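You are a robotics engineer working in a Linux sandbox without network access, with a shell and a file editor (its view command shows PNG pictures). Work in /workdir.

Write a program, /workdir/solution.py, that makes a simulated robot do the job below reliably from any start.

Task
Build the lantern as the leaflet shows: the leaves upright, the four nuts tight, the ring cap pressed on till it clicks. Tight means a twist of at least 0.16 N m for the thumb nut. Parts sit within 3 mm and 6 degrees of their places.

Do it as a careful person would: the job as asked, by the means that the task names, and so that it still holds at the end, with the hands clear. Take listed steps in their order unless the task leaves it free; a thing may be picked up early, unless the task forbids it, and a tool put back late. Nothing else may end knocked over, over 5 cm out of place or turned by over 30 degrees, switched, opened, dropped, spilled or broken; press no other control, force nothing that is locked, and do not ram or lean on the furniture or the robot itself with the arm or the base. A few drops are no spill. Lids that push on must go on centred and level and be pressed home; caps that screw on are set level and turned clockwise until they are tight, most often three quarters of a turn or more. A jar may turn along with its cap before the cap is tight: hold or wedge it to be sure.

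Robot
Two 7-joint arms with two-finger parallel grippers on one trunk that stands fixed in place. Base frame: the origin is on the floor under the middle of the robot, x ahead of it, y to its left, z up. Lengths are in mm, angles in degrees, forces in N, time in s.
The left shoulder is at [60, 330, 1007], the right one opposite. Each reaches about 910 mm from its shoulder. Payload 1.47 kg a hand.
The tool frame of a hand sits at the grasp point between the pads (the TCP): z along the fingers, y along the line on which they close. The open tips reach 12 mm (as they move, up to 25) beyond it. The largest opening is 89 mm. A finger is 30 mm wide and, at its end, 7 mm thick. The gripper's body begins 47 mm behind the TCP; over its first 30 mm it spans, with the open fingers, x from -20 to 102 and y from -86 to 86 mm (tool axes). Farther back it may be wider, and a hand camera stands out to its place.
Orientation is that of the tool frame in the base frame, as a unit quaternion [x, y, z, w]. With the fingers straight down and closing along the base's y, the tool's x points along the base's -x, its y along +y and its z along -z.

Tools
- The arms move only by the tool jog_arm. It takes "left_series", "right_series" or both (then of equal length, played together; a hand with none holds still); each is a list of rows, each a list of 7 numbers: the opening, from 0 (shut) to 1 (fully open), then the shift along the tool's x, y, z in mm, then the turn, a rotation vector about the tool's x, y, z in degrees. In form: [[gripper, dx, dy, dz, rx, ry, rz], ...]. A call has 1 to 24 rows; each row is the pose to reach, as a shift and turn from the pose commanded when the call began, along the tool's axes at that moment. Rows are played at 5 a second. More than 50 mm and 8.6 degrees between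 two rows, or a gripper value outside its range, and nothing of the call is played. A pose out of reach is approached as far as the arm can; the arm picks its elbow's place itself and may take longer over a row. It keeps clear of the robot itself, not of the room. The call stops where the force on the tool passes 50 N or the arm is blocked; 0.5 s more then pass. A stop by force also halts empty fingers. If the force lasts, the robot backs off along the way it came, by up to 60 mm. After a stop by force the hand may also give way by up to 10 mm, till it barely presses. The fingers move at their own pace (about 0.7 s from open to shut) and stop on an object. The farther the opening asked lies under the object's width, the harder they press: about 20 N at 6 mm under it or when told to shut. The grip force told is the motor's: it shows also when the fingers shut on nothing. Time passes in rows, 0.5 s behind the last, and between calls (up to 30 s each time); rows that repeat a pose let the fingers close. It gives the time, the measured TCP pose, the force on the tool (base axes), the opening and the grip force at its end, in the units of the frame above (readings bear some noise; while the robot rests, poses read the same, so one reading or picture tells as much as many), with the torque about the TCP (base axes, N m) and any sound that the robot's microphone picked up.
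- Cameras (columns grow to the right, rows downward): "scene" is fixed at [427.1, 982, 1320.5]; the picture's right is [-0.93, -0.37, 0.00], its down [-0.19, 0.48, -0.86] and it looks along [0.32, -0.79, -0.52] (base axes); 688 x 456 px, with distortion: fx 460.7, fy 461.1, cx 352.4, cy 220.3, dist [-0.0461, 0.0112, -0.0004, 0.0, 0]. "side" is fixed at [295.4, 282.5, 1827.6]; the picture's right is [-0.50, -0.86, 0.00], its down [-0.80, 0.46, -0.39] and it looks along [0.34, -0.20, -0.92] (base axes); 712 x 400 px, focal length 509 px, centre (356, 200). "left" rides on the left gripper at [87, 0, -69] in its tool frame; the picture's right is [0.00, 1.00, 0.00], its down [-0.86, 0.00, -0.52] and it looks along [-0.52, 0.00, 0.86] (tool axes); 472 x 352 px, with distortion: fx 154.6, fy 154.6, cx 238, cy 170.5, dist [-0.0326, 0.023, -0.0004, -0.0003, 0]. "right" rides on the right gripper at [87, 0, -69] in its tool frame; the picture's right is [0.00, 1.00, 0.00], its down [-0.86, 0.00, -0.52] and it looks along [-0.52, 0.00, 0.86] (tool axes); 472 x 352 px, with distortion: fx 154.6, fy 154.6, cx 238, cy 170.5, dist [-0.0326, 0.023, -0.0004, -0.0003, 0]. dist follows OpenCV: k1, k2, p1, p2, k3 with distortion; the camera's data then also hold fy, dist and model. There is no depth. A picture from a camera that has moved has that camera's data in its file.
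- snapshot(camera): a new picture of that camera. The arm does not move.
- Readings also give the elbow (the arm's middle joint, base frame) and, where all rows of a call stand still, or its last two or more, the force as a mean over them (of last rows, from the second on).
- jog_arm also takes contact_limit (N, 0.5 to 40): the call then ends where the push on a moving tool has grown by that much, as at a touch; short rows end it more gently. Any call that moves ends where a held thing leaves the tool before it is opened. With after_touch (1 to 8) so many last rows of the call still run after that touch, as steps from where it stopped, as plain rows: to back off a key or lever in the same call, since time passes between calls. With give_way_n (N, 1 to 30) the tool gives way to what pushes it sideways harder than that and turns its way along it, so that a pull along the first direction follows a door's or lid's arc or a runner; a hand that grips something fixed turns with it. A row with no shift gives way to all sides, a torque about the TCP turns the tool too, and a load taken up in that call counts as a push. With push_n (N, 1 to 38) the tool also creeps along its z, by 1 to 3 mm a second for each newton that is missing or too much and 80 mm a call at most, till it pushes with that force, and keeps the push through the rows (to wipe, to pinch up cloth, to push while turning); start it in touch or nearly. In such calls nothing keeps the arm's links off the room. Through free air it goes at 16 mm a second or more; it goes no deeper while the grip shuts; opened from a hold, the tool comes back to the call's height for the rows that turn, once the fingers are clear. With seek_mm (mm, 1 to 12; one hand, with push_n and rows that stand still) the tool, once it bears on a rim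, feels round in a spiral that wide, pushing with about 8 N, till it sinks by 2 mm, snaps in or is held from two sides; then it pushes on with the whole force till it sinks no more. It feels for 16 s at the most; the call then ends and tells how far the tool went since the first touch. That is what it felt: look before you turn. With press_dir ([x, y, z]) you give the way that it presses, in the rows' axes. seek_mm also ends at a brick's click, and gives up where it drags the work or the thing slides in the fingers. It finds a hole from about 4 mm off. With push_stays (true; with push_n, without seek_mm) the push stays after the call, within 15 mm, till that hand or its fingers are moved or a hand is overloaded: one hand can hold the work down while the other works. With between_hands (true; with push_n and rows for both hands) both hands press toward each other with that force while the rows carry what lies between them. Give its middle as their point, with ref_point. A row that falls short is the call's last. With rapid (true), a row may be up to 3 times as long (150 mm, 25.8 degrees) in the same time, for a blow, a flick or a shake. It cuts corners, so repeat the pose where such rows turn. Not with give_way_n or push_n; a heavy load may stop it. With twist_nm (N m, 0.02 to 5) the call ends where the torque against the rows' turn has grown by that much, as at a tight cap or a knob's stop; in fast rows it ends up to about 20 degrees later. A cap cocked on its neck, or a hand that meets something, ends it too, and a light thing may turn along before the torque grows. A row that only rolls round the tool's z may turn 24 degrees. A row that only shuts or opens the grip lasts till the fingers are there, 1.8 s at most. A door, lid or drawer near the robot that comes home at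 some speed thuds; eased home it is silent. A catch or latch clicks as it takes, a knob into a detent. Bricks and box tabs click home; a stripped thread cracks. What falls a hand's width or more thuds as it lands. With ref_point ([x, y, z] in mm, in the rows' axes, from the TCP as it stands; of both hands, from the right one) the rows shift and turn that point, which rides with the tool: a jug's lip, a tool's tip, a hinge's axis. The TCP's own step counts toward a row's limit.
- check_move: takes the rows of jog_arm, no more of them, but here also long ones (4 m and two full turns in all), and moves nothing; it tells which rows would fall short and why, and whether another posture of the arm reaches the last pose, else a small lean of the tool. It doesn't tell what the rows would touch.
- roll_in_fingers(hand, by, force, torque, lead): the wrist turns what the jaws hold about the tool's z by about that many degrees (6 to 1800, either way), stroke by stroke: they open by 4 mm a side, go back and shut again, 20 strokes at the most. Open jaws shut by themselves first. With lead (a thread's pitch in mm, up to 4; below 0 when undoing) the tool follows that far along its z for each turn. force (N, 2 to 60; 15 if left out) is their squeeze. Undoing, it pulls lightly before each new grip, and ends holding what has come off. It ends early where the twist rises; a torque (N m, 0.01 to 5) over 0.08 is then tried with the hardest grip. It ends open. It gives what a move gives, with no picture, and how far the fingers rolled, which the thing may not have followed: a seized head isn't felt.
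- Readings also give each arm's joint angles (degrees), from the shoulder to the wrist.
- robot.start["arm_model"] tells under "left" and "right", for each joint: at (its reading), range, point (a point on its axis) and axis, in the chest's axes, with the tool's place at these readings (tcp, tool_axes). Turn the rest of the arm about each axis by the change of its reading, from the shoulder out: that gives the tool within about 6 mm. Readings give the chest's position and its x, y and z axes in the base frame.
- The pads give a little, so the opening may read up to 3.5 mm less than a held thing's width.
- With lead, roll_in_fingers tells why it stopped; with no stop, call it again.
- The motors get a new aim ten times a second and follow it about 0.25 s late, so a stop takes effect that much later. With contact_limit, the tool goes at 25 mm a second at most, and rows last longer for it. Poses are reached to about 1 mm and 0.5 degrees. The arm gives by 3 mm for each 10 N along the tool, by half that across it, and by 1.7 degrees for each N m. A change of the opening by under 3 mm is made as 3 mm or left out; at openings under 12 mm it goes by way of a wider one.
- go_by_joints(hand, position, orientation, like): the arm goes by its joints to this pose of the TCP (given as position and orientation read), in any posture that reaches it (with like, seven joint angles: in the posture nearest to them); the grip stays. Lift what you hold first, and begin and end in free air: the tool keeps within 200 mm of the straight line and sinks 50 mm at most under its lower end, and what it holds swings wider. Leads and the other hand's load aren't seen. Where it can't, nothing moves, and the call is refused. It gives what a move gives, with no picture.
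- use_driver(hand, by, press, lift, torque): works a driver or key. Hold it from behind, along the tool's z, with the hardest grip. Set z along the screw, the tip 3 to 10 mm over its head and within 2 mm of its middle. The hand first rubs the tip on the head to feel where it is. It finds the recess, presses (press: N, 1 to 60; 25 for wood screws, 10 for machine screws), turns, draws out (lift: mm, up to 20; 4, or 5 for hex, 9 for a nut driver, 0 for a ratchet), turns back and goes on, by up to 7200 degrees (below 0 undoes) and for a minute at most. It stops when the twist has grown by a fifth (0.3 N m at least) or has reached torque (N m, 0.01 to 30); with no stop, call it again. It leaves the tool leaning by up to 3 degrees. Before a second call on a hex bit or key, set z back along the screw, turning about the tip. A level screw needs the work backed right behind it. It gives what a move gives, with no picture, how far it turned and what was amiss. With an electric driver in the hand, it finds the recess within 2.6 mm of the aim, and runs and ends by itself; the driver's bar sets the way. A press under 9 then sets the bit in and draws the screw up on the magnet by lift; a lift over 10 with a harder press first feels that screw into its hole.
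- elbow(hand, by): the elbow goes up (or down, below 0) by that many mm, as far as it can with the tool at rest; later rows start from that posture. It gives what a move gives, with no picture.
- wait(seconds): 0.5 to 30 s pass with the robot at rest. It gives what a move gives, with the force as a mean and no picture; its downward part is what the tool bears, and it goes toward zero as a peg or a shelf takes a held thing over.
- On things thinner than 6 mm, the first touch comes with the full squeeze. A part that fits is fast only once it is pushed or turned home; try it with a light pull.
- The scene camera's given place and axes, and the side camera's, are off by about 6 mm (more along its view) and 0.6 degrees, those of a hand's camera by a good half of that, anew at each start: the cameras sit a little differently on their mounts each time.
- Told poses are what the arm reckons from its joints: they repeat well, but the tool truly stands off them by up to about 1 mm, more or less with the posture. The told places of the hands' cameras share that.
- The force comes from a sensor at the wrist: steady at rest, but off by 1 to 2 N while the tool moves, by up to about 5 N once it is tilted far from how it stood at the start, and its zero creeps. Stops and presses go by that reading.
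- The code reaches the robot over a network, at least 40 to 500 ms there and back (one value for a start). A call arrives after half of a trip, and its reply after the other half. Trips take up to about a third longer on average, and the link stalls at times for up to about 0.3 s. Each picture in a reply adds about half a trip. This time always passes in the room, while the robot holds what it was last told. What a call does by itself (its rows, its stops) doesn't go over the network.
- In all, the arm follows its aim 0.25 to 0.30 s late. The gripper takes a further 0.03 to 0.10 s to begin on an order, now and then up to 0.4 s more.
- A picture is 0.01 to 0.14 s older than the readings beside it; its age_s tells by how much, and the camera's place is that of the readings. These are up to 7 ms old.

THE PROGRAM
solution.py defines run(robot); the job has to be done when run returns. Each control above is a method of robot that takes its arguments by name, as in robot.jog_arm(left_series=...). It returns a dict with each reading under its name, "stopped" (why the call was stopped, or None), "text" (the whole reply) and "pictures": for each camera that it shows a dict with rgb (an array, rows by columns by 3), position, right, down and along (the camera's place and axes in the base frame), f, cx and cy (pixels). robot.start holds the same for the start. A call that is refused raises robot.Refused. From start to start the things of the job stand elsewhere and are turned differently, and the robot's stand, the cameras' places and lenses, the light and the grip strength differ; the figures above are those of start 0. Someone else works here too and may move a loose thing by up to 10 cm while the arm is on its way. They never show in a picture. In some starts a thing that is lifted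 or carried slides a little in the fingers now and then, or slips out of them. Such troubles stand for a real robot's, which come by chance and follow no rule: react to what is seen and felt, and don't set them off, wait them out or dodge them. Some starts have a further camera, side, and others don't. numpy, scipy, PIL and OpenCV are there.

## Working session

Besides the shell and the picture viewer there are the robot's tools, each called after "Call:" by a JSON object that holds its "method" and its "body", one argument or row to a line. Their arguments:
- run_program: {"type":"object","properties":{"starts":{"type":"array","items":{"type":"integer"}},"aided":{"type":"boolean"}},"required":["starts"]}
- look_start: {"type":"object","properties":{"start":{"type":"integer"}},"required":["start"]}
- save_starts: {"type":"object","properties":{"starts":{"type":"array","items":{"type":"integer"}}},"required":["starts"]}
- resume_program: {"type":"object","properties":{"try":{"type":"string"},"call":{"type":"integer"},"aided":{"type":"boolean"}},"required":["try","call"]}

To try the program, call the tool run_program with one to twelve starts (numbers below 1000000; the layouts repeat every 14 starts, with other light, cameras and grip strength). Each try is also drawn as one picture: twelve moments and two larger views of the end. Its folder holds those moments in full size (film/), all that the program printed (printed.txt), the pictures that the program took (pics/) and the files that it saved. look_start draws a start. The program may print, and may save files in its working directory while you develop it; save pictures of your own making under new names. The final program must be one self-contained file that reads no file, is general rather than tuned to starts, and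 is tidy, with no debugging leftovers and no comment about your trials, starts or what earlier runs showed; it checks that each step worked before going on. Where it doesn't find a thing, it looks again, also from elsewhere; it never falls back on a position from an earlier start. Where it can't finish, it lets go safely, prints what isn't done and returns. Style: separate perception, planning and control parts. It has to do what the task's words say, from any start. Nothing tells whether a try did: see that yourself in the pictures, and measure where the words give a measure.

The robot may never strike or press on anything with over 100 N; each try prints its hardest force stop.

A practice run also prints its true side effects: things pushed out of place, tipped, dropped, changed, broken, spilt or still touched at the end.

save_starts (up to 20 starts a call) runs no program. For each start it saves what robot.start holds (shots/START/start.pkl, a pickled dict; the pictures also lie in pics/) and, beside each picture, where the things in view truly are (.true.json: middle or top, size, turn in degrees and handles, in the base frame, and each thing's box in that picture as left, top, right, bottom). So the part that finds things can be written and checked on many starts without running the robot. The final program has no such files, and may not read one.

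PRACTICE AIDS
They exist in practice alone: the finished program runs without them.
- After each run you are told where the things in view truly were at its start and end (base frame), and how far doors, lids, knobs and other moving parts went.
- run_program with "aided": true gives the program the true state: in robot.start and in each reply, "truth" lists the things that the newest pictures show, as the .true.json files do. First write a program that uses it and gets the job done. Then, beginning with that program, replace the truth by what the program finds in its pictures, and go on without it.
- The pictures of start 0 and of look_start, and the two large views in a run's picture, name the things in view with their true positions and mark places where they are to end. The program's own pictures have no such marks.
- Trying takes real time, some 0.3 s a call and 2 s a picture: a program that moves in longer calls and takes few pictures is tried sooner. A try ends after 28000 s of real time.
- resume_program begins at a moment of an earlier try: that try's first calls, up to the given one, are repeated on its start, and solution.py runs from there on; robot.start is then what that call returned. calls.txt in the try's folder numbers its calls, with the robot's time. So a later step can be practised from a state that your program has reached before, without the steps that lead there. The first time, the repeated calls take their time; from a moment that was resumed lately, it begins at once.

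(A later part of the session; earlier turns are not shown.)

Call:
{"method": "run_program", "body": {
  "starts": [126,127,128,129,130,131,132,133,134,135,136,137]
}}

```text
start 126: the program ran to its end; ended at 2502 s after 751 calls; force stops 0; side effects: none; picture: runs/036_start126/film.png
truly, at the start (base frame, mm): lantern base middle [777.0, 70.0, 822.0], turned 174.0 degrees; candle dish middle [630.0, 553.0, 750.0], turned 82.0 degrees; lantern candle middle [540.0, 83.0, 778.0], turned -55.0 degrees; corner post middle [597.0, -260.0, 808.0], turned 68.0 degrees; leaf pane middle [697.0, 452.0, 805.0], turned -3.0 degrees; corner post middle [572.0, -321.0, 808.0], turned 68.0 degrees; leaf pane middle [694.0, 404.0, 805.0], turned -3.0 degrees; corner post middle [665.0, -288.0, 808.0], turned 68.0 degrees; leaf pane middle [691.0, 356.0, 805.0], turned -3.0 degrees; corner post middle [641.0, -349.0, 808.0], turned 68.0 degrees; leaf pane middle [688.0, 308.0, 805.0], turned -3.0 degrees; lantern roof middle [638.0, -131.0, 774.0], turned -93.0 degrees; ring cap middle [732.0, 220.0, 767.0], turned 34.0 degrees; thumb nut middle [860.0, 219.0, 748.0], turned -4.0 degrees; thumb nut middle [581.0, 206.0, 748.0], turned 79.0 degrees; thumb nut middle [605.0, 32.0, 748.0], turned 179.0 degrees
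truly, at the end (base frame, mm): lantern base middle [599.0, 126.0, 822.0], turned 129.0 degrees; candle dish middle [599.0, 126.0, 767.0], turned 16.0 degrees; lantern candle middle [599.0, 126.0, 799.0], turned -77.0 degrees; corner post middle [591.0, 44.0, 819.0], turned 39.0 degrees; leaf pane middle [644.0, 162.0, 821.0], turned -51.0 degrees; corner post middle [681.0, 117.0, 819.0], turned 130.0 degrees; leaf pane middle [636.0, 80.0, 821.0], turned 39.0 degrees; corner post middle [518.0, 135.0, 819.0], turned -53.0 degrees; leaf pane middle [554.0, 89.0, 821.0], turned -51.0 degrees; corner post middle [608.0, 207.0, 819.0], turned -141.0 degrees; leaf pane middle [563.0, 171.0, 821.0], turned 39.0 degrees; lantern roof middle [599.0, 125.0, 916.0], turned -51.0 degrees; ring cap middle [599.0, 125.0, 969.0], turned -51.0 degrees; thumb nut middle [681.0, 117.0, 899.0], turned -22.0 degrees; thumb nut middle [608.0, 207.0, 899.0], turned -94.0 degrees; thumb nut middle [518.0, 135.0, 899.0], turned 180.0 degrees
The lantern is built.

start 127: the program ran to its end; ended at 2531 s after 717 calls; force stops 0; side effects: none; picture: runs/036_start127/film.png
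truly, at the start (base frame, mm): lantern base middle [716.0, 207.0, 822.0], turned -170.0 degrees; candle dish middle [616.0, 603.0, 750.0], turned -146.0 degrees; lantern candle middle [510.0, 205.0, 778.0], turned -144.0 degrees; corner post middle [686.0, -229.0, 808.0], turned 103.0 degrees; leaf pane middle [736.0, 563.0, 805.0], turned 3.0 degrees; corner post middle [701.0, -293.0, 808.0], turned 103.0 degrees; leaf pane middle [738.0, 515.0, 805.0], turned 3.0 degrees; corner post middle [758.0, -212.0, 808.0], turned 103.0 degrees; leaf pane middle [740.0, 467.0, 805.0], turned 3.0 degrees; corner post middle [773.0, -277.0, 808.0], turned 103.0 degrees; leaf pane middle [742.0, 419.0, 805.0], turned 3.0 degrees; lantern roof middle [741.0, -65.0, 774.0], turned -96.0 degrees; ring cap middle [551.0, 499.0, 767.0], turned 60.0 degrees; thumb nut middle [588.0, 290.0, 748.0], turned -49.0 degrees; thumb nut middle [599.0, 139.0, 748.0], turned -95.0 degrees; thumb nut middle [553.0, 118.0, 748.0], turned 99.0 degrees
truly, at the end (base frame, mm): lantern base middle [585.0, 149.0, 822.0], turned 170.0 degrees; candle dish middle [585.0, 149.0, 767.0], turned 174.0 degrees; lantern candle middle [586.0, 149.0, 799.0], turned -139.0 degrees; corner post middle [518.0, 102.0, 819.0], turned -11.0 degrees; leaf pane middle [595.0, 205.0, 821.0], turned -10.0 degrees; corner post middle [539.0, 216.0, 819.0], turned -100.0 degrees; leaf pane middle [575.0, 91.0, 821.0], turned -10.0 degrees; corner post middle [652.0, 195.0, 819.0], turned 170.0 degrees; leaf pane middle [529.0, 159.0, 821.0], turned -100.0 degrees; corner post middle [632.0, 81.0, 819.0], turned 80.0 degrees; leaf pane middle [642.0, 139.0, 821.0], turned -100.0 degrees; lantern roof middle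 [586.0, 148.0, 916.0], turned -100.0 degrees; ring cap middle [586.0, 148.0, 969.0], turned -11.0 degrees; thumb nut middle [632.0, 81.0, 899.0], turned -121.0 degrees; thumb nut middle [653.0, 195.0, 899.0], turned 76.0 degrees; thumb nut middle [518.0, 102.0, 899.0], turned 44.0 degrees
The lantern is built.

start 128: the simulator could not run this start; take another

start 129: the simulator could not run this start; take another

start 130: the program ran to its end; ended at 2517 s after 744 calls; force stops 0; side effects: none; picture: runs/036_start130/film.png
truly, at the start (base frame, mm): lantern base middle [787.0, 31.0, 822.0], turned -33.0 degrees; candle dish middle [511.0, 160.0, 750.0], turned 10.0 degrees; lantern candle middle [708.0, 453.0, 778.0], turned 122.0 degrees; corner post middle [617.0, -406.0, 808.0], turned 99.0 degrees; leaf pane middle [671.0, 346.0, 805.0], turned -11.0 degrees; corner post middle [627.0, -471.0, 808.0], turned 99.0 degrees; leaf pane middle [662.0, 299.0, 805.0], turned -11.0 degrees; corner post middle [691.0, -394.0, 808.0], turned 99.0 degrees; leaf pane middle [653.0, 252.0, 805.0], turned -11.0 degrees; corner post middle [700.0, -460.0, 808.0], turned 99.0 degrees; leaf pane middle [643.0, 205.0, 805.0], turned -11.0 degrees; lantern roof middle [596.0, -224.0, 774.0], turned -89.0 degrees; ring cap middle [564.0, 520.0, 767.0], turned 99.0 degrees; thumb nut middle [610.0, 27.0, 748.0], turned 142.0 degrees; thumb nut middle [537.0, 41.0, 748.0], turned -133.0 degrees; thumb nut middle [759.0, -133.0, 748.0], turned 56.0 degrees
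truly, at the end (base frame, mm): lantern base middle [573.0, 34.0, 822.0], turned -42.0 degrees; candle dish middle [573.0, 35.0, 767.0], turned -18.0 degrees; lantern candle middle [573.0, 35.0, 799.0], turned 65.0 degrees; corner post middle [577.0, -48.0, 819.0], turned 48.0 degrees; leaf pane middle [531.0, 73.0, 821.0], turned 48.0 degrees; corner post middle [570.0, 116.0, 819.0], turned -133.0 degrees; leaf pane middle [534.0, -9.0, 821.0], turned -42.0 degrees; corner post middle [491.0, 31.0, 819.0], turned -43.0 degrees; leaf pane middle [616.0, -5.0, 821.0], turned 48.0 degrees; corner post middle [655.0, 38.0, 819.0], turned 139.0 degrees; leaf pane middle [612.0, 77.0, 821.0], turned -42.0 degrees; lantern roof middle [574.0, 34.0, 916.0], turned -42.0 degrees; ring cap middle [574.0, 34.0, 969.0], turned 48.0 degrees; thumb nut middle [577.0, -48.0, 899.0], turned 88.0 degrees; thumb nut middle [570.0, 116.0, 899.0], turned 129.0 degrees; thumb nut middle [655.0, 38.0, 899.0], turned 30.0 degrees
The lantern is built.

start 131: the program ran to its end; ended at 2625 s after 805 calls; force stops 0; side effects: none; picture: runs/036_start131/film.png
truly, at the start (base frame, mm): lantern base middle [708.0, 77.0, 822.0], turned 16.0 degrees; candle dish middle [881.0, 158.0, 750.0], turned -74.0 degrees; lantern candle middle [531.0, 595.0, 778.0], turned 158.0 degrees; corner post middle [682.0, -272.0, 808.0], turned 54.0 degrees; leaf pane middle [601.0, 439.0, 805.0], turned -6.0 degrees; corner post middle [643.0, -325.0, 808.0], turned 54.0 degrees; leaf pane middle [596.0, 391.0, 805.0], turned -6.0 degrees; corner post middle [741.0, -316.0, 808.0], turned 54.0 degrees; leaf pane middle [591.0, 343.0, 805.0], turned -6.0 degrees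; corner post middle [702.0, -369.0, 808.0], turned 54.0 degrees; leaf pane middle [586.0, 296.0, 805.0], turned -6.0 degrees; lantern roof middle [624.0, -132.0, 774.0], turned -95.0 degrees; ring cap middle [614.0, 543.0, 767.0], turned -163.0 degrees; thumb nut middle [721.0, 361.0, 748.0], turned -53.0 degrees; thumb nut middle [533.0, 112.0, 748.0], turned 93.0 degrees; thumb nut middle [527.0, 8.0, 748.0], turned -23.0 degrees
truly, at the end (base frame, mm): lantern base middle [594.0, 105.0, 822.0], turned 22.0 degrees; candle dish middle [594.0, 105.0, 767.0], turned -169.0 degrees; lantern candle middle [594.0, 106.0, 799.0], turned 61.0 degrees; corner post middle [518.0, 137.0, 819.0], turned -68.0 degrees; leaf pane middle [647.0, 126.0, 821.0], turned -68.0 degrees; corner post middle [625.0, 180.0, 819.0], turned -158.0 degrees; leaf pane middle [572.0, 158.0, 821.0], turned 22.0 degrees; corner post middle [669.0, 73.0, 819.0], turned 113.0 degrees; leaf pane middle [616.0, 52.0, 821.0], turned 22.0 degrees; corner post middle [563.0, 29.0, 819.0], turned 22.0 degrees; leaf pane middle [541.0, 84.0, 821.0], turned -68.0 degrees; lantern roof middle [594.0, 105.0, 916.0], turned -68.0 degrees; ring cap middle [594.0, 105.0, 969.0], turned 112.0 degrees; thumb nut middle [625.0, 181.0, 899.0], turned -65.0 degrees; thumb nut middle [518.0, 136.0, 899.0], turned 95.0 degrees; thumb nut middle [562.0, 29.0, 899.0], turned -13.0 degrees
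The lantern is built.

start 132: the simulator could not run this start; take another

start 133: the program ran to its end; ended at 2590 s after 790 calls; force stops 0; side effects: none; picture: runs/036_start133/film.png
truly, at the start (base frame, mm): lantern base middle [596.0, -64.0, 822.0], turned 166.0 degrees; candle dish middle [735.0, 649.0, 750.0], turned 121.0 degrees; lantern candle middle [767.0, 238.0, 778.0], turned 160.0 degrees; corner post middle [655.0, -219.0, 808.0], turned 58.0 degrees; leaf pane middle [680.0, 511.0, 805.0], turned 0.0 degrees; corner post middle [620.0, -275.0, 808.0], turned 58.0 degrees; leaf pane middle [680.0, 463.0, 805.0], turned 0.0 degrees; corner post middle [718.0, -258.0, 808.0], turned 58.0 degrees; leaf pane middle [680.0, 415.0, 805.0], turned 0.0 degrees; corner post middle [683.0, -315.0, 808.0], turned 58.0 degrees; leaf pane middle [680.0, 367.0, 805.0], turned 0.0 degrees; lantern roof middle [843.0, -37.0, 774.0], turned -55.0 degrees; ring cap middle [537.0, 398.0, 767.0], turned 50.0 degrees; thumb nut middle [592.0, 90.0, 748.0], turned 27.0 degrees; thumb nut middle [705.0, 240.0, 748.0], turned 62.0 degrees; thumb nut middle [549.0, 320.0, 748.0], turned 6.0 degrees
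truly, at the end (base frame, mm): lantern base middle [551.0, -54.0, 822.0], turned 179.0 degrees; candle dish middle [552.0, -55.0, 767.0], turned 90.0 degrees; lantern candle middle [551.0, -55.0, 799.0], turned 159.0 degrees; corner post middle [495.0, 5.0, 819.0], turned -92.0 degrees; leaf pane middle [552.0, 3.0, 821.0], turned -1.0 degrees; corner post middle [611.0, 2.0, 819.0], turned 179.0 degrees; leaf pane middle [493.0, -53.0, 821.0], turned -92.0 degrees; corner post middle [492.0, -111.0, 819.0], turned -1.0 degrees; leaf pane middle [549.0, -112.0, 821.0], turned -1.0 degrees; corner post middle [608.0, -114.0, 819.0], turned 89.0 degrees; leaf pane middle [609.0, -56.0, 821.0], turned -91.0 degrees; lantern roof middle [552.0, -55.0, 916.0], turned -1.0 degrees; ring cap middle [552.0, -55.0, 969.0], turned -3.0 degrees; thumb nut middle [608.0, -113.0, 899.0], turned -79.0 degrees; thumb nut middle [492.0, -111.0, 899.0], turned 29.0 degrees; thumb nut middle [495.0, 5.0, 899.0], turned -36.0 degrees
The lantern is built.

start 134: the program ran to its end; ended at 4916 s after 1311 calls; force stops 0; side effects: ln post1 on the floor; picture: runs/036_start134/film.png
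truly, at the start (base frame, mm): lantern base middle [877.0, 54.0, 822.0], turned -40.0 degrees; candle dish middle [592.0, 205.0, 750.0], turned -100.0 degrees; lantern candle middle [613.0, 282.0, 778.0], turned 0.0 degrees; corner post middle [596.0, -376.0, 808.0], turned 80.0 degrees; leaf pane middle [735.0, 362.0, 805.0], turned 7.0 degrees; corner post middle [585.0, -441.0, 808.0], turned 80.0 degrees; leaf pane middle [741.0, 314.0, 805.0], turned 7.0 degrees; corner post middle [669.0, -389.0, 808.0], turned 80.0 degrees; leaf pane middle [747.0, 267.0, 805.0], turned 7.0 degrees; corner post middle [657.0, -454.0, 808.0], turned 80.0 degrees; leaf pane middle [753.0, 219.0, 805.0], turned 7.0 degrees; lantern roof middle [675.0, -211.0, 774.0], turned -179.0 degrees; ring cap middle [623.0, 441.0, 767.0], turned 90.0 degrees; thumb nut middle [685.0, -38.0, 748.0], turned 13.0 degrees; thumb nut middle [624.0, 126.0, 748.0], turned -47.0 degrees; thumb nut middle [715.0, 25.0, 748.0], turned 49.0 degrees
truly, at the end (base frame, mm): lantern base middle [610.0, 103.0, 822.0], turned -48.0 degrees; candle dish middle [610.0, 103.0, 767.0], turned -66.0 degrees; lantern candle middle [609.0, 104.0, 799.0], turned 87.0 degrees; corner post middle [606.0, 21.0, 819.0], turned 43.0 degrees; leaf pane middle [735.0, 362.0, 805.0], turned 7.0 degrees; corner post middle [112.0, -419.0, 12.0], turned -20.0 degrees; leaf pane middle [741.0, 314.0, 805.0], turned 7.0 degrees; corner post middle [528.0, 106.0, 819.0], turned -48.0 degrees; leaf pane middle [747.0, 267.0, 805.0], turned 7.0 degrees; corner post middle [692.0, 100.0, 819.0], turned 132.0 degrees; leaf pane middle [753.0, 219.0, 805.0], turned 7.0 degrees; lantern roof middle [675.0, -211.0, 774.0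], turned -179.0 degrees; ring cap middle [623.0, 441.0, 767.0], turned 90.0 degrees; thumb nut middle [569.0, -119.0, 748.0], turned -32.0 degrees; thumb nut middle [568.0, 374.0, 748.0], turned 51.0 degrees; thumb nut middle [719.0, 464.0, 748.0], turned 109.0 degrees
Stopped: no post is to be found. Not mounted: 1 x post, 4 x pane, 1 x roof, 4 x nut, 1 x cap.

start 135: the simulator could not run this start; take another

start 136: the simulator could not run this start; take another

start 137: the simulator could not run this start; take another
```

```bash
cd /workdir; ls runs | tail -5; ls runs/036_start134; tail -40 runs/036_start134/calls.txt | cut -c1-220; cat runs/036_start134/printed.txt | tail
```

```text
036_start133
036_start134
036_start135
036_start136
036_start137
calls.txt
film
film.png
pics
printed.txt
solution.py
1272 4765.9 s jog_arm
1273 4767.4 s jog_arm
1274 4773.1 s jog_arm
1275 4773.6 s snapshot
1276 4780.0 s jog_arm
1277 4781.9 s jog_arm
1278 4783.2 s go_by_joints
1279 4786.1 s jog_arm
1280 4791.6 s jog_arm
1281 4792.2 s snapshot
1282 4795.5 s jog_arm
1283 4796.1 s snapshot
1284 4830.6 s jog_arm
1285 4832.0 s go_by_joints
1286 4835.1 s jog_arm
1287 4835.7 s snapshot
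1288 4839.4 s jog_arm
1289 4840.0 s snapshot
1290 4843.1 s jog_arm
1291 4843.6 s snapshot
1292 4847.4 s jog_arm
1293 4847.9 s snapshot
1294 4851.9 s jog_arm
1295 4852.5 s snapshot
1296 4856.5 s jog_arm
1297 4858.1 s go_by_joints
1298 4860.8 s jog_arm
1299 4861.3 s snapshot
1300 4865.1 s jog_arm
1301 4865.6 s snapshot
1302 4868.6 s jog_arm
1303 4869.1 s snapshot
1304 4872.7 s jog_arm
1305 4873.3 s snapshot
1306 4877.2 s jog_arm
1307 4877.9 s snapshot
1308 4881.5 s jog_arm
1309 4883.0 s go_by_joints
1310 4914.3 s wait
1311 4915.9 s wait
Stopped: no post is to be found. Not mounted: 1 x post, 4 x pane, 1 x roof, 4 x nut, 1 x cap.
```

View /workdir/runs/036_start134/film.png

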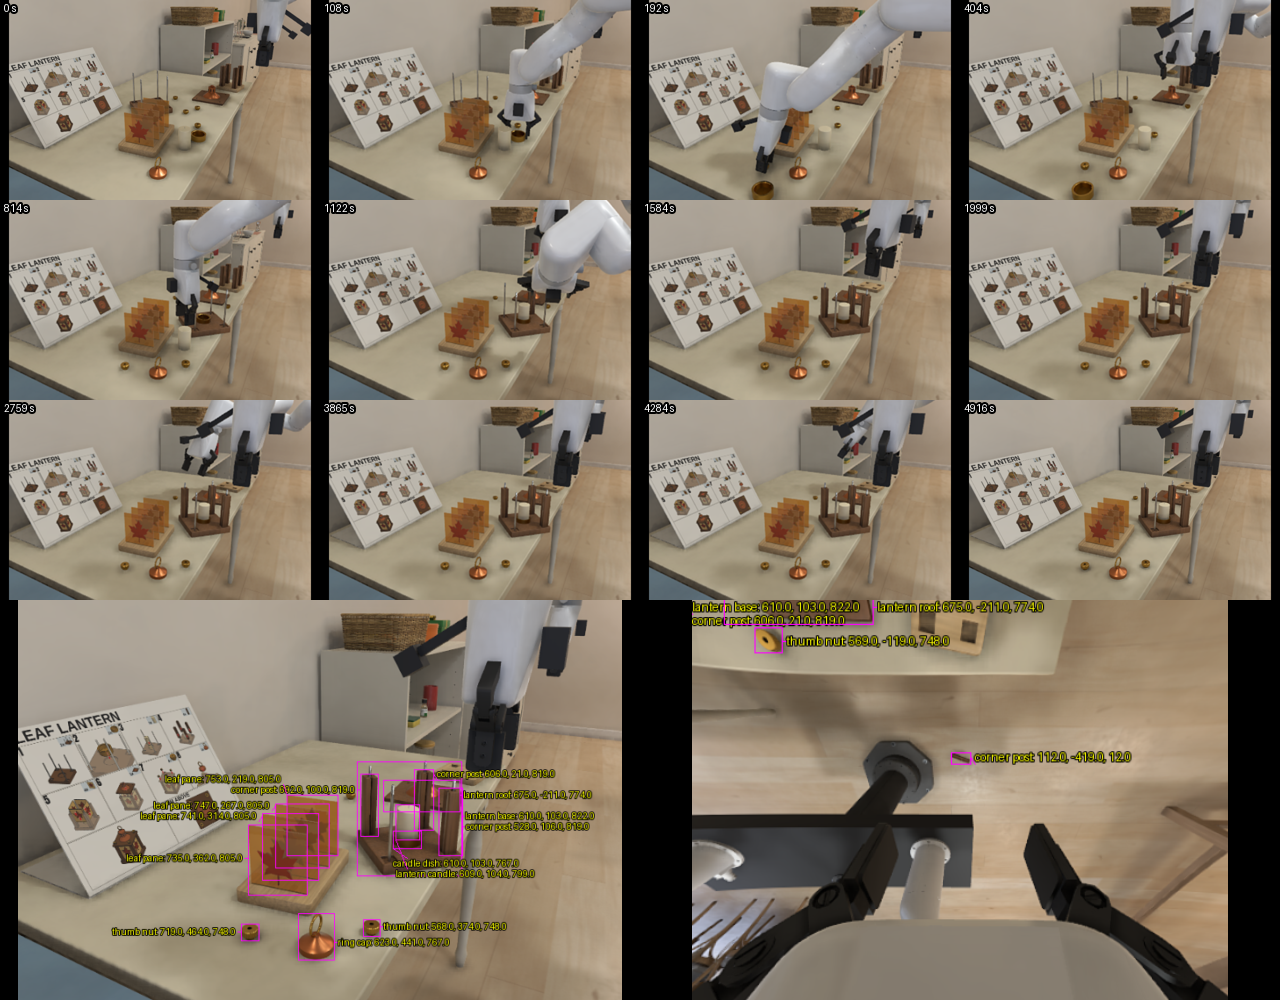

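```bash
cd /workdir; head -3 runs/036_start134/calls.txt | cut -c1-200; awk '$2>1100 && $2<2100' runs/036_start134/calls.txt | awk '{printf "%s:%s:%s  ", $1,$2,substr($4,1,4)} END {print ""}' | fold -w 220 | head -60; ls runs/036_start134/pics | grep png | wc -l; ls runs/036_start134/film
```

```text
1 3.6 s go_by_joints
2 7.5 s go_by_joints
3 8.9 s wait
373:1100.8:jog_  374:1102.9:jog_  375:1107.9:jog_  376:1113.3:jog_  377:1114.8:jog_  378:1117.2:jog_  379:1117.7:snap  380:1118.6:snap  381:1121.8:jog_  382:1124.5:jog_  383:1128.7:jog_  384:1130.5:jog_  385:1132.6:jog_ 
 386:1134.7:jog_  387:1136.4:jog_  388:1142.3:jog_  389:1144.2:jog_  390:1146.1:jog_  391:1148.0:jog_  392:1151.8:jog_  393:1153.8:jog_  394:1155.6:jog_  395:1157.7:jog_  396:1159.7:jog_  397:1162.0:jog_  398:1163.7:jog_
  399:1165.0:jog_  400:1166.5:jog_  401:1168.5:jog_  402:1169.0:snap  403:1169.9:snap  404:1176.3:jog_  405:1178.2:jog_  406:1180.3:go_b  407:1187.4:jog_  408:1188.9:go_b  409:1192.4:jog_  410:1198.3:jog_  411:1200.9:jog
_  412:1201.4:snap  413:1205.7:jog_  414:1207.1:jog_  415:1209.2:jog_  416:1215.2:jog_  417:1217.8:jog_  418:1219.3:jog_  419:1223.0:jog_  420:1228.3:jog_  421:1229.8:jog_  422:1230.3:snap  423:1231.2:snap  424:1234.6:jo
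g_  425:1238.4:jog_  426:1240.2:jog_  427:1242.2:jog_  428:1243.9:jog_  429:1244.5:snap  430:1245.3:snap  431:1247.9:jog_  432:1249.6:jog_  433:1255.5:jog_  434:1260.4:jog_  435:1262.4:jog_  436:1264.4:jog_  437:1266.5:j
og_  438:1268.2:jog_  439:1270.1:jog_  440:1272.5:jog_  441:1274.2:jog_  442:1276.3:jog_  443:1278.0:jog_  444:1279.3:jog_  445:1280.8:jog_  446:1282.7:jog_  447:1283.2:snap  448:1284.1:snap  449:1290.4:jog_  450:1292.7:
jog_  451:1294.2:go_b  452:1298.7:jog_  453:1300.1:go_b  454:1305.0:jog_  455:1310.9:jog_  456:1313.4:jog_  457:1314.0:snap  458:1318.2:jog_  459:1319.9:jog_  460:1322.0:jog_  461:1326.5:jog_  462:1328.2:wait  463:1329.7
:wait  464:1333.7:jog_  465:1335.4:jog_  466:1336.7:go_b  467:1338.8:jog_  468:1339.4:snap  469:1343.2:jog_  470:1343.8:snap  471:1346.8:jog_  472:1347.4:snap  473:1351.0:jog_  474:1351.5:snap  475:1355.5:jog_  476:1356.
1:snap  477:1359.6:jog_  478:1361.4:go_b  479:1364.5:jog_  480:1365.1:snap  481:1368.8:jog_  482:1369.4:snap  483:1372.5:jog_  484:1373.2:snap  485:1376.8:jog_  486:1377.3:snap  487:1381.3:jog_  488:1381.8:snap  489:1385
.9:jog_  490:1387.4:go_b  491:1422.5:jog_  492:1427.9:jog_  493:1428.4:snap  494:1434.6:jog_  495:1435.9:go_b  496:1439.2:jog_  497:1444.7:jog_  498:1445.3:snap  499:1448.7:jog_  500:1449.3:snap  501:1484.5:jog_  502:148
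5.9:go_b  503:1491.9:jog_  504:1493.9:jog_  505:1499.8:jog_  506:1501.2:jog_  507:1501.7:snap  508:1507.9:jog_  509:1510.6:jog_  510:1511.9:go_b  511:1515.0:jog_  512:1521.0:jog_  513:1522.5:jog_  514:1523.1:snap  515:15
26.5:jog_  516:1528.2:jog_  517:1528.7:snap  518:1562.7:jog_  519:1564.3:go_b  520:1570.4:jog_  521:1571.7:jog_  522:1577.2:jog_  523:1577.8:snap  524:1583.9:jog_  525:1585.9:jog_  526:1587.2:go_b  527:1590.5:jog_  528:1
595.8:jog_  529:1596.4:snap  530:1599.7:jog_  531:1600.3:snap  532:1634.1:jog_  533:1635.5:go_b  534:1641.6:jog_  535:1642.9:jog_  536:1648.2:jog_  537:1648.8:snap  538:1655.0:jog_  539:1656.9:jog_  540:1658.2:go_b  541:
1661.2:jog_  542:1667.0:jog_  543:1668.5:jog_  544:1669.2:snap  545:1672.6:jog_  546:1673.2:snap  547:1708.2:jog_  548:1709.9:jog_  549:1710.5:snap  550:1716.6:jog_  551:1718.1:jog_  552:1720.3:go_b  553:1724.5:jog_  554
:1730.4:jog_  555:1731.9:jog_  556:1732.4:snap  557:1737.6:jog_  558:1738.9:go_b  559:1745.0:jog_  560:1746.3:jog_  561:1752.2:jog_  562:1753.7:jog_  563:1754.3:snap  564:1790.2:jog_  565:1792.6:jog_  566:1793.9:go_b  56
7:1799.6:jog_  568:1805.2:jog_  569:1805.7:snap  570:1811.9:jog_  571:1813.5:jog_  572:1814.8:go_b  573:1817.7:jog_  574:1823.0:jog_  575:1823.6:snap  576:1827.3:jog_  577:1827.9:snap  578:1833.3:jog_  579:1834.8:go_b  5
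80:1837.8:jog_  581:1838.4:snap  582:1842.2:jog_  583:1842.7:snap  584:1846.4:jog_  585:1847.0:snap  586:1851.5:jog_  587:1852.0:snap  588:1856.0:jog_  589:1856.5:snap  590:1860.4:jog_  591:1862.0:go_b  592:1864.8:jog_  
593:1865.4:snap  594:1869.2:jog_  595:1869.7:snap  596:1872.6:jog_  597:1873.2:snap  598:1876.7:jog_  599:1877.3:snap  600:1881.2:jog_  601:1881.8:snap  602:1885.5:jog_  603:1887.2:go_b  604:1919.7:jog_  605:1920.2:snap 
 606:1924.0:jog_  607:1924.5:snap  608:1927.5:jog_  609:1928.0:snap  610:1931.5:jog_  611:1932.4:snap  612:1936.3:jog_  613:1936.9:snap  614:1940.7:jog_  615:1942.4:go_b  616:1945.1:jog_  617:1945.6:snap  618:1949.4:jog_
  619:1950.0:snap  620:1953.1:jog_  621:1953.6:snap  622:1957.2:jog_  623:1957.7:snap  624:1961.6:jog_  625:1962.2:snap  626:1965.9:jog_  627:1967.4:go_b  628:1998.8:wait  629:2000.6:wait  630:2002.7:jog_  631:2003.2:sna
p  632:2007.0:jog_  633:2007.5:snap  634:2010.6:jog_  635:2011.2:snap  636:2014.7:jog_  637:2015.3:snap  638:2019.2:jog_  639:2019.7:snap  640:2023.3:jog_  641:2025.1:go_b  642:2028.1:jog_  643:2028.7:snap  644:2032.4:jo
g_  645:2033.0:snap  646:2035.9:jog_  647:2036.4:snap  648:2040.0:jog_  649:2040.5:snap  650:2044.4:jog_  651:2045.0:snap  652:2048.9:jog_  653:2050.3:go_b  654:2085.6:jog_  655:2091.1:jog_  656:2091.7:snap  657:2097.8:j
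og_  658:2099.1:go_b  
352
00_0s.png
01_108s.png
02_192s.png
03_404s.png
04_814s.png
05_1122s.png
06_1584s.png
07_1999s.png
08_2759s.png
09_3865s.png
10_4284s.png
11_4916s.png
```

```bash
cd /workdir; ls runs/036_start134/pics | grep png | awk 'NR>=60 && NR<=100' | tr '\n' ' '; echo; grep -n "def route" -A40 src/40_plan.py; grep -n "def carry" -A45 src/60_skills.py src/50_control.py src/70_job.py | head -120
```

```text
1122_right.png 1128_left.png 1134_right.png 1142_left.png 1149_right.png 1151_right.png 1153_right.png 1155_right.png 1157_right.png 1160_right.png 1163_right.png 1165_right.png 1171_left.png 1177_right.png 117_left.png 1180_right.png 1184_right.png 1186_right.png 1188_right.png 1190_right.png 1192_right.png 1196_left.png 1198_left.png 1200_left.png 1202_left.png 1204_left.png 1208_right.png 1210_right.png 1212_right.png 1214_right.png 1216_right.png 1220_left.png 1222_left.png 1224_left.png 1226_left.png 1228_left.png 1234_right.png 1236_right.png 1239_right.png 1241_right.png 1243_right.png 
140:    def route(self, arm, A, B, opening, load=None, berths=(20,)):
141-        """A way from A over the things to B, as two lists of poses: till over B, and down to it. Or None.
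142-        Away from its ends it gives the things the first of these berths that it can."""
143-        hanging = np.vstack([[0, 0, 25]] + ([apply(load[1], load[0].hull)] if load else []))
144-        drop = max(-(hanging @ T[2, :3]).min() for T in (A, B))
145-        ends = [(T[:2, 3], min(self.clearance(arm, T, opening, load) - 2, 0)) for T in (A, B)]
146-        margin = lambda T: min(gap + 0.2 * np.linalg.norm(T[:2, 3] - xy) for xy, gap in ends)
147-        for berth, height in itertools.product(berths, (200, 245, 290, 150, 100) if load else (190, 240, 290)):
148-            z = max(TABLE + height + drop, A[2, 3], B[2, 3])
149-            corners = [A, raised(A, z - A[2, 3]), raised(B, z - B[2, 3]), B]
150-            up, across, down = ([arm.within_reach(T) for T in arm.blend(*leg, 25)] for leg in zip(corners, corners[1:]))
151-            if all(self.clearance(arm, T, opening, load) >= min(berth, margin(T)) for T in up + across + down):
152-                return up + across, down[:-1] + [B]
153-        return None
154-
155-
156-# ======================================================================================
157-# Planning: grips, and who carries what
158-# ======================================================================================
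159-
160-class Grip:
161-    """How a kind of part is taken: across what width, between which heights over its foot, from which sides,
162-    how much wider the fingers open, and how far it is lifted before it goes anywhere."""
163-
164-    def __init__(self, width, tip_height, top, heading_step, play, lift):
165-        self.width, self.tip_height, self.top = width, tip_height, top
166-        self.headings, self.opening, self.lift = range(0, 360, heading_step), width + play, lift
167-        self.depth = top - tip_height
168-
169-    def tool(self, heading, tilt):
170-        """The tool's pose in the part's frame. The line of contact passes through the middle of the pads."""
171-        T, sine = tool_pose((0, 0, 0), heading, tilt), np.sin(np.radians(tilt))
172-        aside = np.clip(0.5 * min(self.depth, 35) * sine, -10, 10)
173-        tip = (self.tip_height + (15 - abs(aside)) * abs(sine)) * UP
174-        return shifted(T, tip + aside * T[:3, 0] - tip_reach(self.width) * T[:3, 2])
175-
176-
177-GRIPS = {
178-    "base": Grip(6, 130, ROD_TOP, 15, 24, 6),
179-    "dish": Grip(54, 7.5, 20, 15, 18, 25),
180-    "candle": Grip(42, 38, 70, 15, 22, 25),
src/60_skills.py:189:    def carry(self, plan):
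src/60_skills.py-190-        self.set_down(self.pick(plan), plan.goal)
src/60_skills.py-191-
src/60_skills.py-192-    def turn_over(self, plan):
src/60_skills.py-193-        """Take a fallen part and put it down another way up."""
src/60_skills.py-194-        hand = self.pick(plan)
src/60_skills.py-195-        self.set_down(hand, plan.goal)
src/60_skills.py-196-        self.leave(hand, plan.part)
src/60_skills.py-197-
src/60_skills.py-198-    def drag(self, part, arm, touch, shift):
src/60_skills.py-199-        """Press the shut fingers lightly on a part and slide it along."""
src/60_skills.py-200-        hand = self.rig.hand_of(arm)
src/60_skills.py-201-        log('DRAG', part.kind, part.middle, shift, 'tilt %.0f' % (180 - lean_of(touch)))  # dev
src/60_skills.py-202-        hand.opening = 0
src/60_skills.py-203-        self.rig.go_alone(hand, raised(touch, 8) @ pose(-DRAG_APPROACH * UP))
src/60_skills.py-204-        hand.ease(raised(touch, 8))
src/60_skills.py-205-        try:
src/60_skills.py-206-            if sink(hand, touch, 0) is not None:
src/60_skills.py-207-                show(hand, '  on it')  # dev
src/60_skills.py-208-                hand.play(hand.steps([shifted(hand.aim, shift)], 3), contact_limit=12.0)
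src/60_skills.py-209-                show(hand, '  dragged')  # dev
src/60_skills.py-210-        finally:
src/60_skills.py-211-            part.pose = shifted(part.pose, (hand.at[:3, 3] - touch[:3, 3]) * (1, 1, 0))
src/60_skills.py-212-            hand.move(raised(hand.aim, 8), arm.within_reach(raised(hand.aim, 8) @ pose(-DRAG_APPROACH * UP)), step=10)
src/60_skills.py-213-        self.leave(hand, part)
src/60_skills.py-214-
src/60_skills.py-215-    def tow(self, tow, arm, hold):
src/60_skills.py-216-        """Lift the base a little by one rod and draw it along the table."""
src/60_skills.py-217-        base, grip = self.scene.lantern, GRIPS["base"]
src/60_skills.py-218-        log('TOW', p6(base.pose), 'to', [p6(T) for T in tow.sites], arm.side, 'tilt %.0f' % (180 - lean_of(hold)))  # dev
src/60_skills.py-219-        hand, _ = self.grasp(arm, base, hold, grip.opening)
src/60_skills.py-220-        start, way = hand.aim, (tow.end - apply(base.pose, tow.rod)) * (1, 1, 0)
src/60_skills.py-221-        try:
src/60_skills.py-222-            hand.move(raised(start, grip.lift), step=2)
src/60_skills.py-223-            show(hand, '  lifted')  # dev
src/60_skills.py-224-            hand.move(raised(shifted(start, way), grip.lift), step=8)
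src/60_skills.py-225-            show(hand, '  towed')  # dev
src/60_skills.py-226-        finally:
src/60_skills.py-227-            base.pose = towed(base.pose, tow.rod, apply(hand.at @ inverse(hold), tow.rod), np.mean(TRAILER_LENGTHS))
src/60_skills.py-228-            hand.play(hand.steps([raised(hand.aim, start[2, 3] - hand.aim[2, 3])], 2))
src/60_skills.py-229-            self.let_go(hand, grip.opening, 70)
src/60_skills.py-230-
src/60_skills.py-231-    def tool_at(self, load, seat):
src/60_skills.py-232-        """The tool's pose with its load on a seat of the lantern. A nut is screwed on with the tool upright."""
src/60_skills.py-233-        T = self.scene.lantern.pose @ seat @ inverse(load.pose)
src/60_skills.py-234-        if load.kind == "nut":
```

```bash
cd /workdir; sed -n 1,190p src/60_skills.py
```

```text
# ======================================================================================
# Control: taking, setting down and fitting parts
# ======================================================================================

NUT_TORQUES = (0.25, 0.25, 0.25, 0.25, 0.2)
CAP_FORCE = 18.0
HEAVIER_THAN_A_PART = 1.7
NOTABLE_SLIDE = 2.0


def search_pattern(pitch=1.3):
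    """Shifts round a point, the nearest first."""
    rings = ((1, range(0, 360, 60)), (np.sqrt(3), range(30, 360, 60)), (2.3, range(0, 360, 60)))
    return [radius * pitch * direction(heading) for radius, headings in rings for heading in headings]


def sink(hand, goal, entry):
    """Go straight down to a little below `goal`, slowly where a touch is likely. Gives the height over `goal`
    at which the load bears on something, or None."""
    heights = [hand.aim[2, 3] - goal[2, 3]]
    while heights[-1] > -10:
        slow = heights[-1] < 9 or -3 < heights[-1] - entry < 8
        heights.append(heights[-1] - (1.2 if slow else 5.0))
    if not hand.play([raised(goal, height) for height in heights], contact_limit=3.0)["stopped"]:
        return None
    hand.press(raised(goal, hand.at[2, 3] - goal[2, 3] - 2.0))
    return hand.at[2, 3] - goal[2, 3]


def feel_slide(hand, goal, fitting):
    """Touch the entry with the load, beside its seat. Gives how much lower the load hangs than was thought."""
    beside = (hand.aim @ hand.load.pose @ hand.load.own_axes())[:3, :2] @ fitting.aside
    entry = shifted(goal, (*beside[:2], fitting.entry))
    hand.press(raised(entry, hand.aim[2, 3] - entry[2, 3]))
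    free = hand.force
    for _ in range(4):
        slide = sink(hand, entry, 0)
        log('  feel', slide and round(slide, 1), hand.force - free)  # dev
        if slide is None or hand.force[2] > free[2] + 1.5:
            break
    hand.move(raised(hand.aim, 6), raised(entry, max(slide or 0, 0) + 12), step=4)
    return slide


def lower(hand, goal, fitting, probes):
    """Bring the load down till it rests on the seat that the tool's pose `goal` stands for. Where it is held up,
    it follows the slant that it bears on, or else tries up to `probes` places round about. Tells whether it sits."""
    goal = raised(goal, fitting.rests_at)
    hand.press(raised(goal, hand.aim[2, 3] - goal[2, 3]))
    free, pattern, offset, followed = hand.force, search_pattern()[:probes], np.zeros(3), 0
    while True:
        height = sink(hand, shifted(goal, offset), fitting.entry - fitting.rests_at)
        if height is None:
            return False
        push = hand.force - free
        sideways = np.hypot(push[0], push[1])
        log('  lower h %.1f' % height, 'push', push, 'offset', offset)  # dev
        if sideways > 0.45 * max(push[2], 0) + 0.6 and followed < (3 if height < fitting.play else 10):
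            offset, followed = offset + np.clip(0.2 * sideways, 0.5, 1.0) * unit(push * (1, 1, 0)), followed + 1
        elif push[2] < 1.5 and followed < 10:
            followed += 1
            continue
        elif height < fitting.play:
            return True
        elif pattern:
            offset = pattern.pop(0)
        else:
            return False
        hand.move(raised(hand.aim, 5), raised(shifted(goal, offset), height + 3), step=3)


def tighten(hand):
    """Screw the nut between the fingers down till it is tight. Gives the number of turns that this took."""
    rolled = 0
    for torque in NUT_TORQUES:
        angle, tight = hand.roll(1200, torque)
        rolled += angle
        if tight:
            log('  tight', torque, 'rolled', rolled)  # dev
            return rolled / 360
    raise Trouble("the nut doesn't get tight")


def click_on(hand, goal):
    """Press the cap down till it snaps on. If no snap was heard, a light pull tells whether it holds."""
    while not hand.heard_snap and hand.force[2] < CAP_FORCE and hand.aim[2, 3] > goal[2, 3] - 20:
        hand.press(raised(hand.aim, -2))
        show(hand, '  press %.1f' % (hand.at[2, 3] - goal[2, 3]))  # dev
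    if hand.heard_snap:
        return True
    hand.press(raised(hand.at, 3))
    show(hand, '  pull')  # dev
    return hand.force[2] < -2.5


class Handling:
    """What the hands do with the parts."""

    def __init__(self, rig):
        self.rig, self.scene, self.doubted = rig, rig.scene, []

    def grasp(self, arm, part, hold, opening):
        """Look at a part once more from close by, and shut the fingers on it. If that look is poor, it takes
        a new search that finds the part at the same place. Gives the hand, and the force that it read while empty."""
        hand, grip = self.rig.hand_of(arm), GRIPS[part.kind]
        back = look_height(part) * (UP if part.fallen else part.pose[:3, 2])
        hand.opening = opening
        self.rig.go_alone(hand, shifted(part.pose @ hold, back))
        view = self.rig.look(hand)
        keep(self, 'pre_' + part.kind, [view], part)  # dev
        freedom = PANE_EDGE_ON if part.kind == "pane" else freedom_of(part)
        found_again = any(np.linalg.norm(part.middle - place) < 5 for place in self.doubted)
        if not confirm([view], part, self.scene.things(), freedom, (6, 3, 1.5, 1.5)) and not found_again:
            self.doubted.append(part.middle)
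            self.leave(hand, part)
            raise Trouble(f"the {part.kind} isn't where it was")
        goal = part.pose @ hold
        hand.ease(shifted(goal, back), goal)
        free, hand.heard_snap = hand.force, False
        hand.set_fingers(0)
        show(hand, '  shut')  # dev
        if not hand.holds(grip.width):
            self.let_go(hand, opening, back[2])
            self.leave(hand, part)
            raise Trouble(f"the fingers missed the {part.kind}")
        return hand, free

    def leave(self, hand, part):
        """Go away from a part that will have to be found anew."""
        self.rig.park(hand)
        self.scene.loose = [other for other in self.scene.loose if other is not part]

    def pick(self, plan):
        """Take a part and lift it a little. If its rack comes along, put that down and work the part loose."""
        part = plan.part
        log('PICK', part.kind, part.xy, plan.arm.side, 'cost %.0f' % plan.cost, 'head %.0f -> %.0f' % (heading_of(part.pose @ plan.hold), heading_of(plan.goal @ plan.hold)), 'tilt %.0f' % (180 - lean_of(plan.hold)), 'to', plan.goal[:3, 3])  # dev
        hand, free = self.grasp(plan.arm, part, plan.hold, plan.opening)
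        hand.take_up(part, plan.hold)
        grip, start = GRIPS[part.kind], hand.aim
        for _ in range(3):
            hand.move(raised(start, grip.lift), step=8)
            weight = free[2] - hand.force[2]
            log('  weight', part.kind, '%.2f' % weight)  # dev
            if weight < HEAVIER_THAN_A_PART or part.kind not in RACKED:
                return hand
            hand.move(start, step=4)
            hand.move(*(start @ part.pose @ upright(s, s, 0, 2 * s) @ plan.hold for s in (1, -1, 0.5, -0.5, 0)), step=1)
        self.let_go(hand, plan.opening, look_height(part))
        raise Trouble(f"the {part.kind} is stuck in what it stands in")

    def let_go(self, hand, opening, rise):
        """Open the fingers and go straight up."""
        hand.unload()
        hand.play([pose(hand.at[:3, 3], hand.aim[:3, :3])])
        hand.set_fingers(opening)
        hand.move(hand.arm.within_reach(raised(hand.aim, rise)), step=20)

    def set_down(self, hand, where):
        """Put the load down at the pose `where`."""
        part, goal = hand.load, where @ inverse(hand.load.pose)
        self.rig.go_alone(hand, raised(goal, ON_THE_TABLE.rise))
        if not lower(hand, goal, ON_THE_TABLE, 0):
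            raise Trouble(f"the {part.kind} doesn't come to stand on the table")
        show(hand, '  set down %.1f' % (hand.at[2, 3] - goal[2, 3]))  # dev
        self.let_go(hand, GRIPS[part.kind].opening, look_height(part))
        part.pose = pose((*part.xy, where[2, 3]), where[:3, :3])

    def put_back(self, hand):
        """Stand the load on a free spot of the table; a pane goes back into its rack, a fallen part where it lay."""
        part, where = hand.load, hand.taken_as.pose
        self.rig.park(self.rig.other(hand))
        if hand.taken_as.fallen:
            return self.set_down(hand, where)
        if part.kind != "pane":
            for spot in itertools.islice(plan_set_down(hand.arm, self.rig.space(), part, where[:2, 3]), 8):
                if self.rig.route(hand, raised(spot @ inverse(part.pose), ON_THE_TABLE.rise)):
                    return self.set_down(hand, spot)
            raise Trouble(f"there is no room to set the {part.kind} down")
        self.rig.travel(hand, hand.arm.within_reach(raised(where @ inverse(part.pose), IN_THE_RACK.rise)))
        goal = where @ inverse(part.pose)
        if not lower(hand, goal, IN_THE_RACK, 18):
            hand.move(raised(goal, IN_THE_RACK.rise), step=8)
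            raise Trouble("the pane doesn't go back into its rack")
        self.let_go(hand, GRIPS["pane"].opening, look_height(part))
        part.pose = where

    def carry(self, plan):
        self.set_down(self.pick(plan), plan.goal)
```

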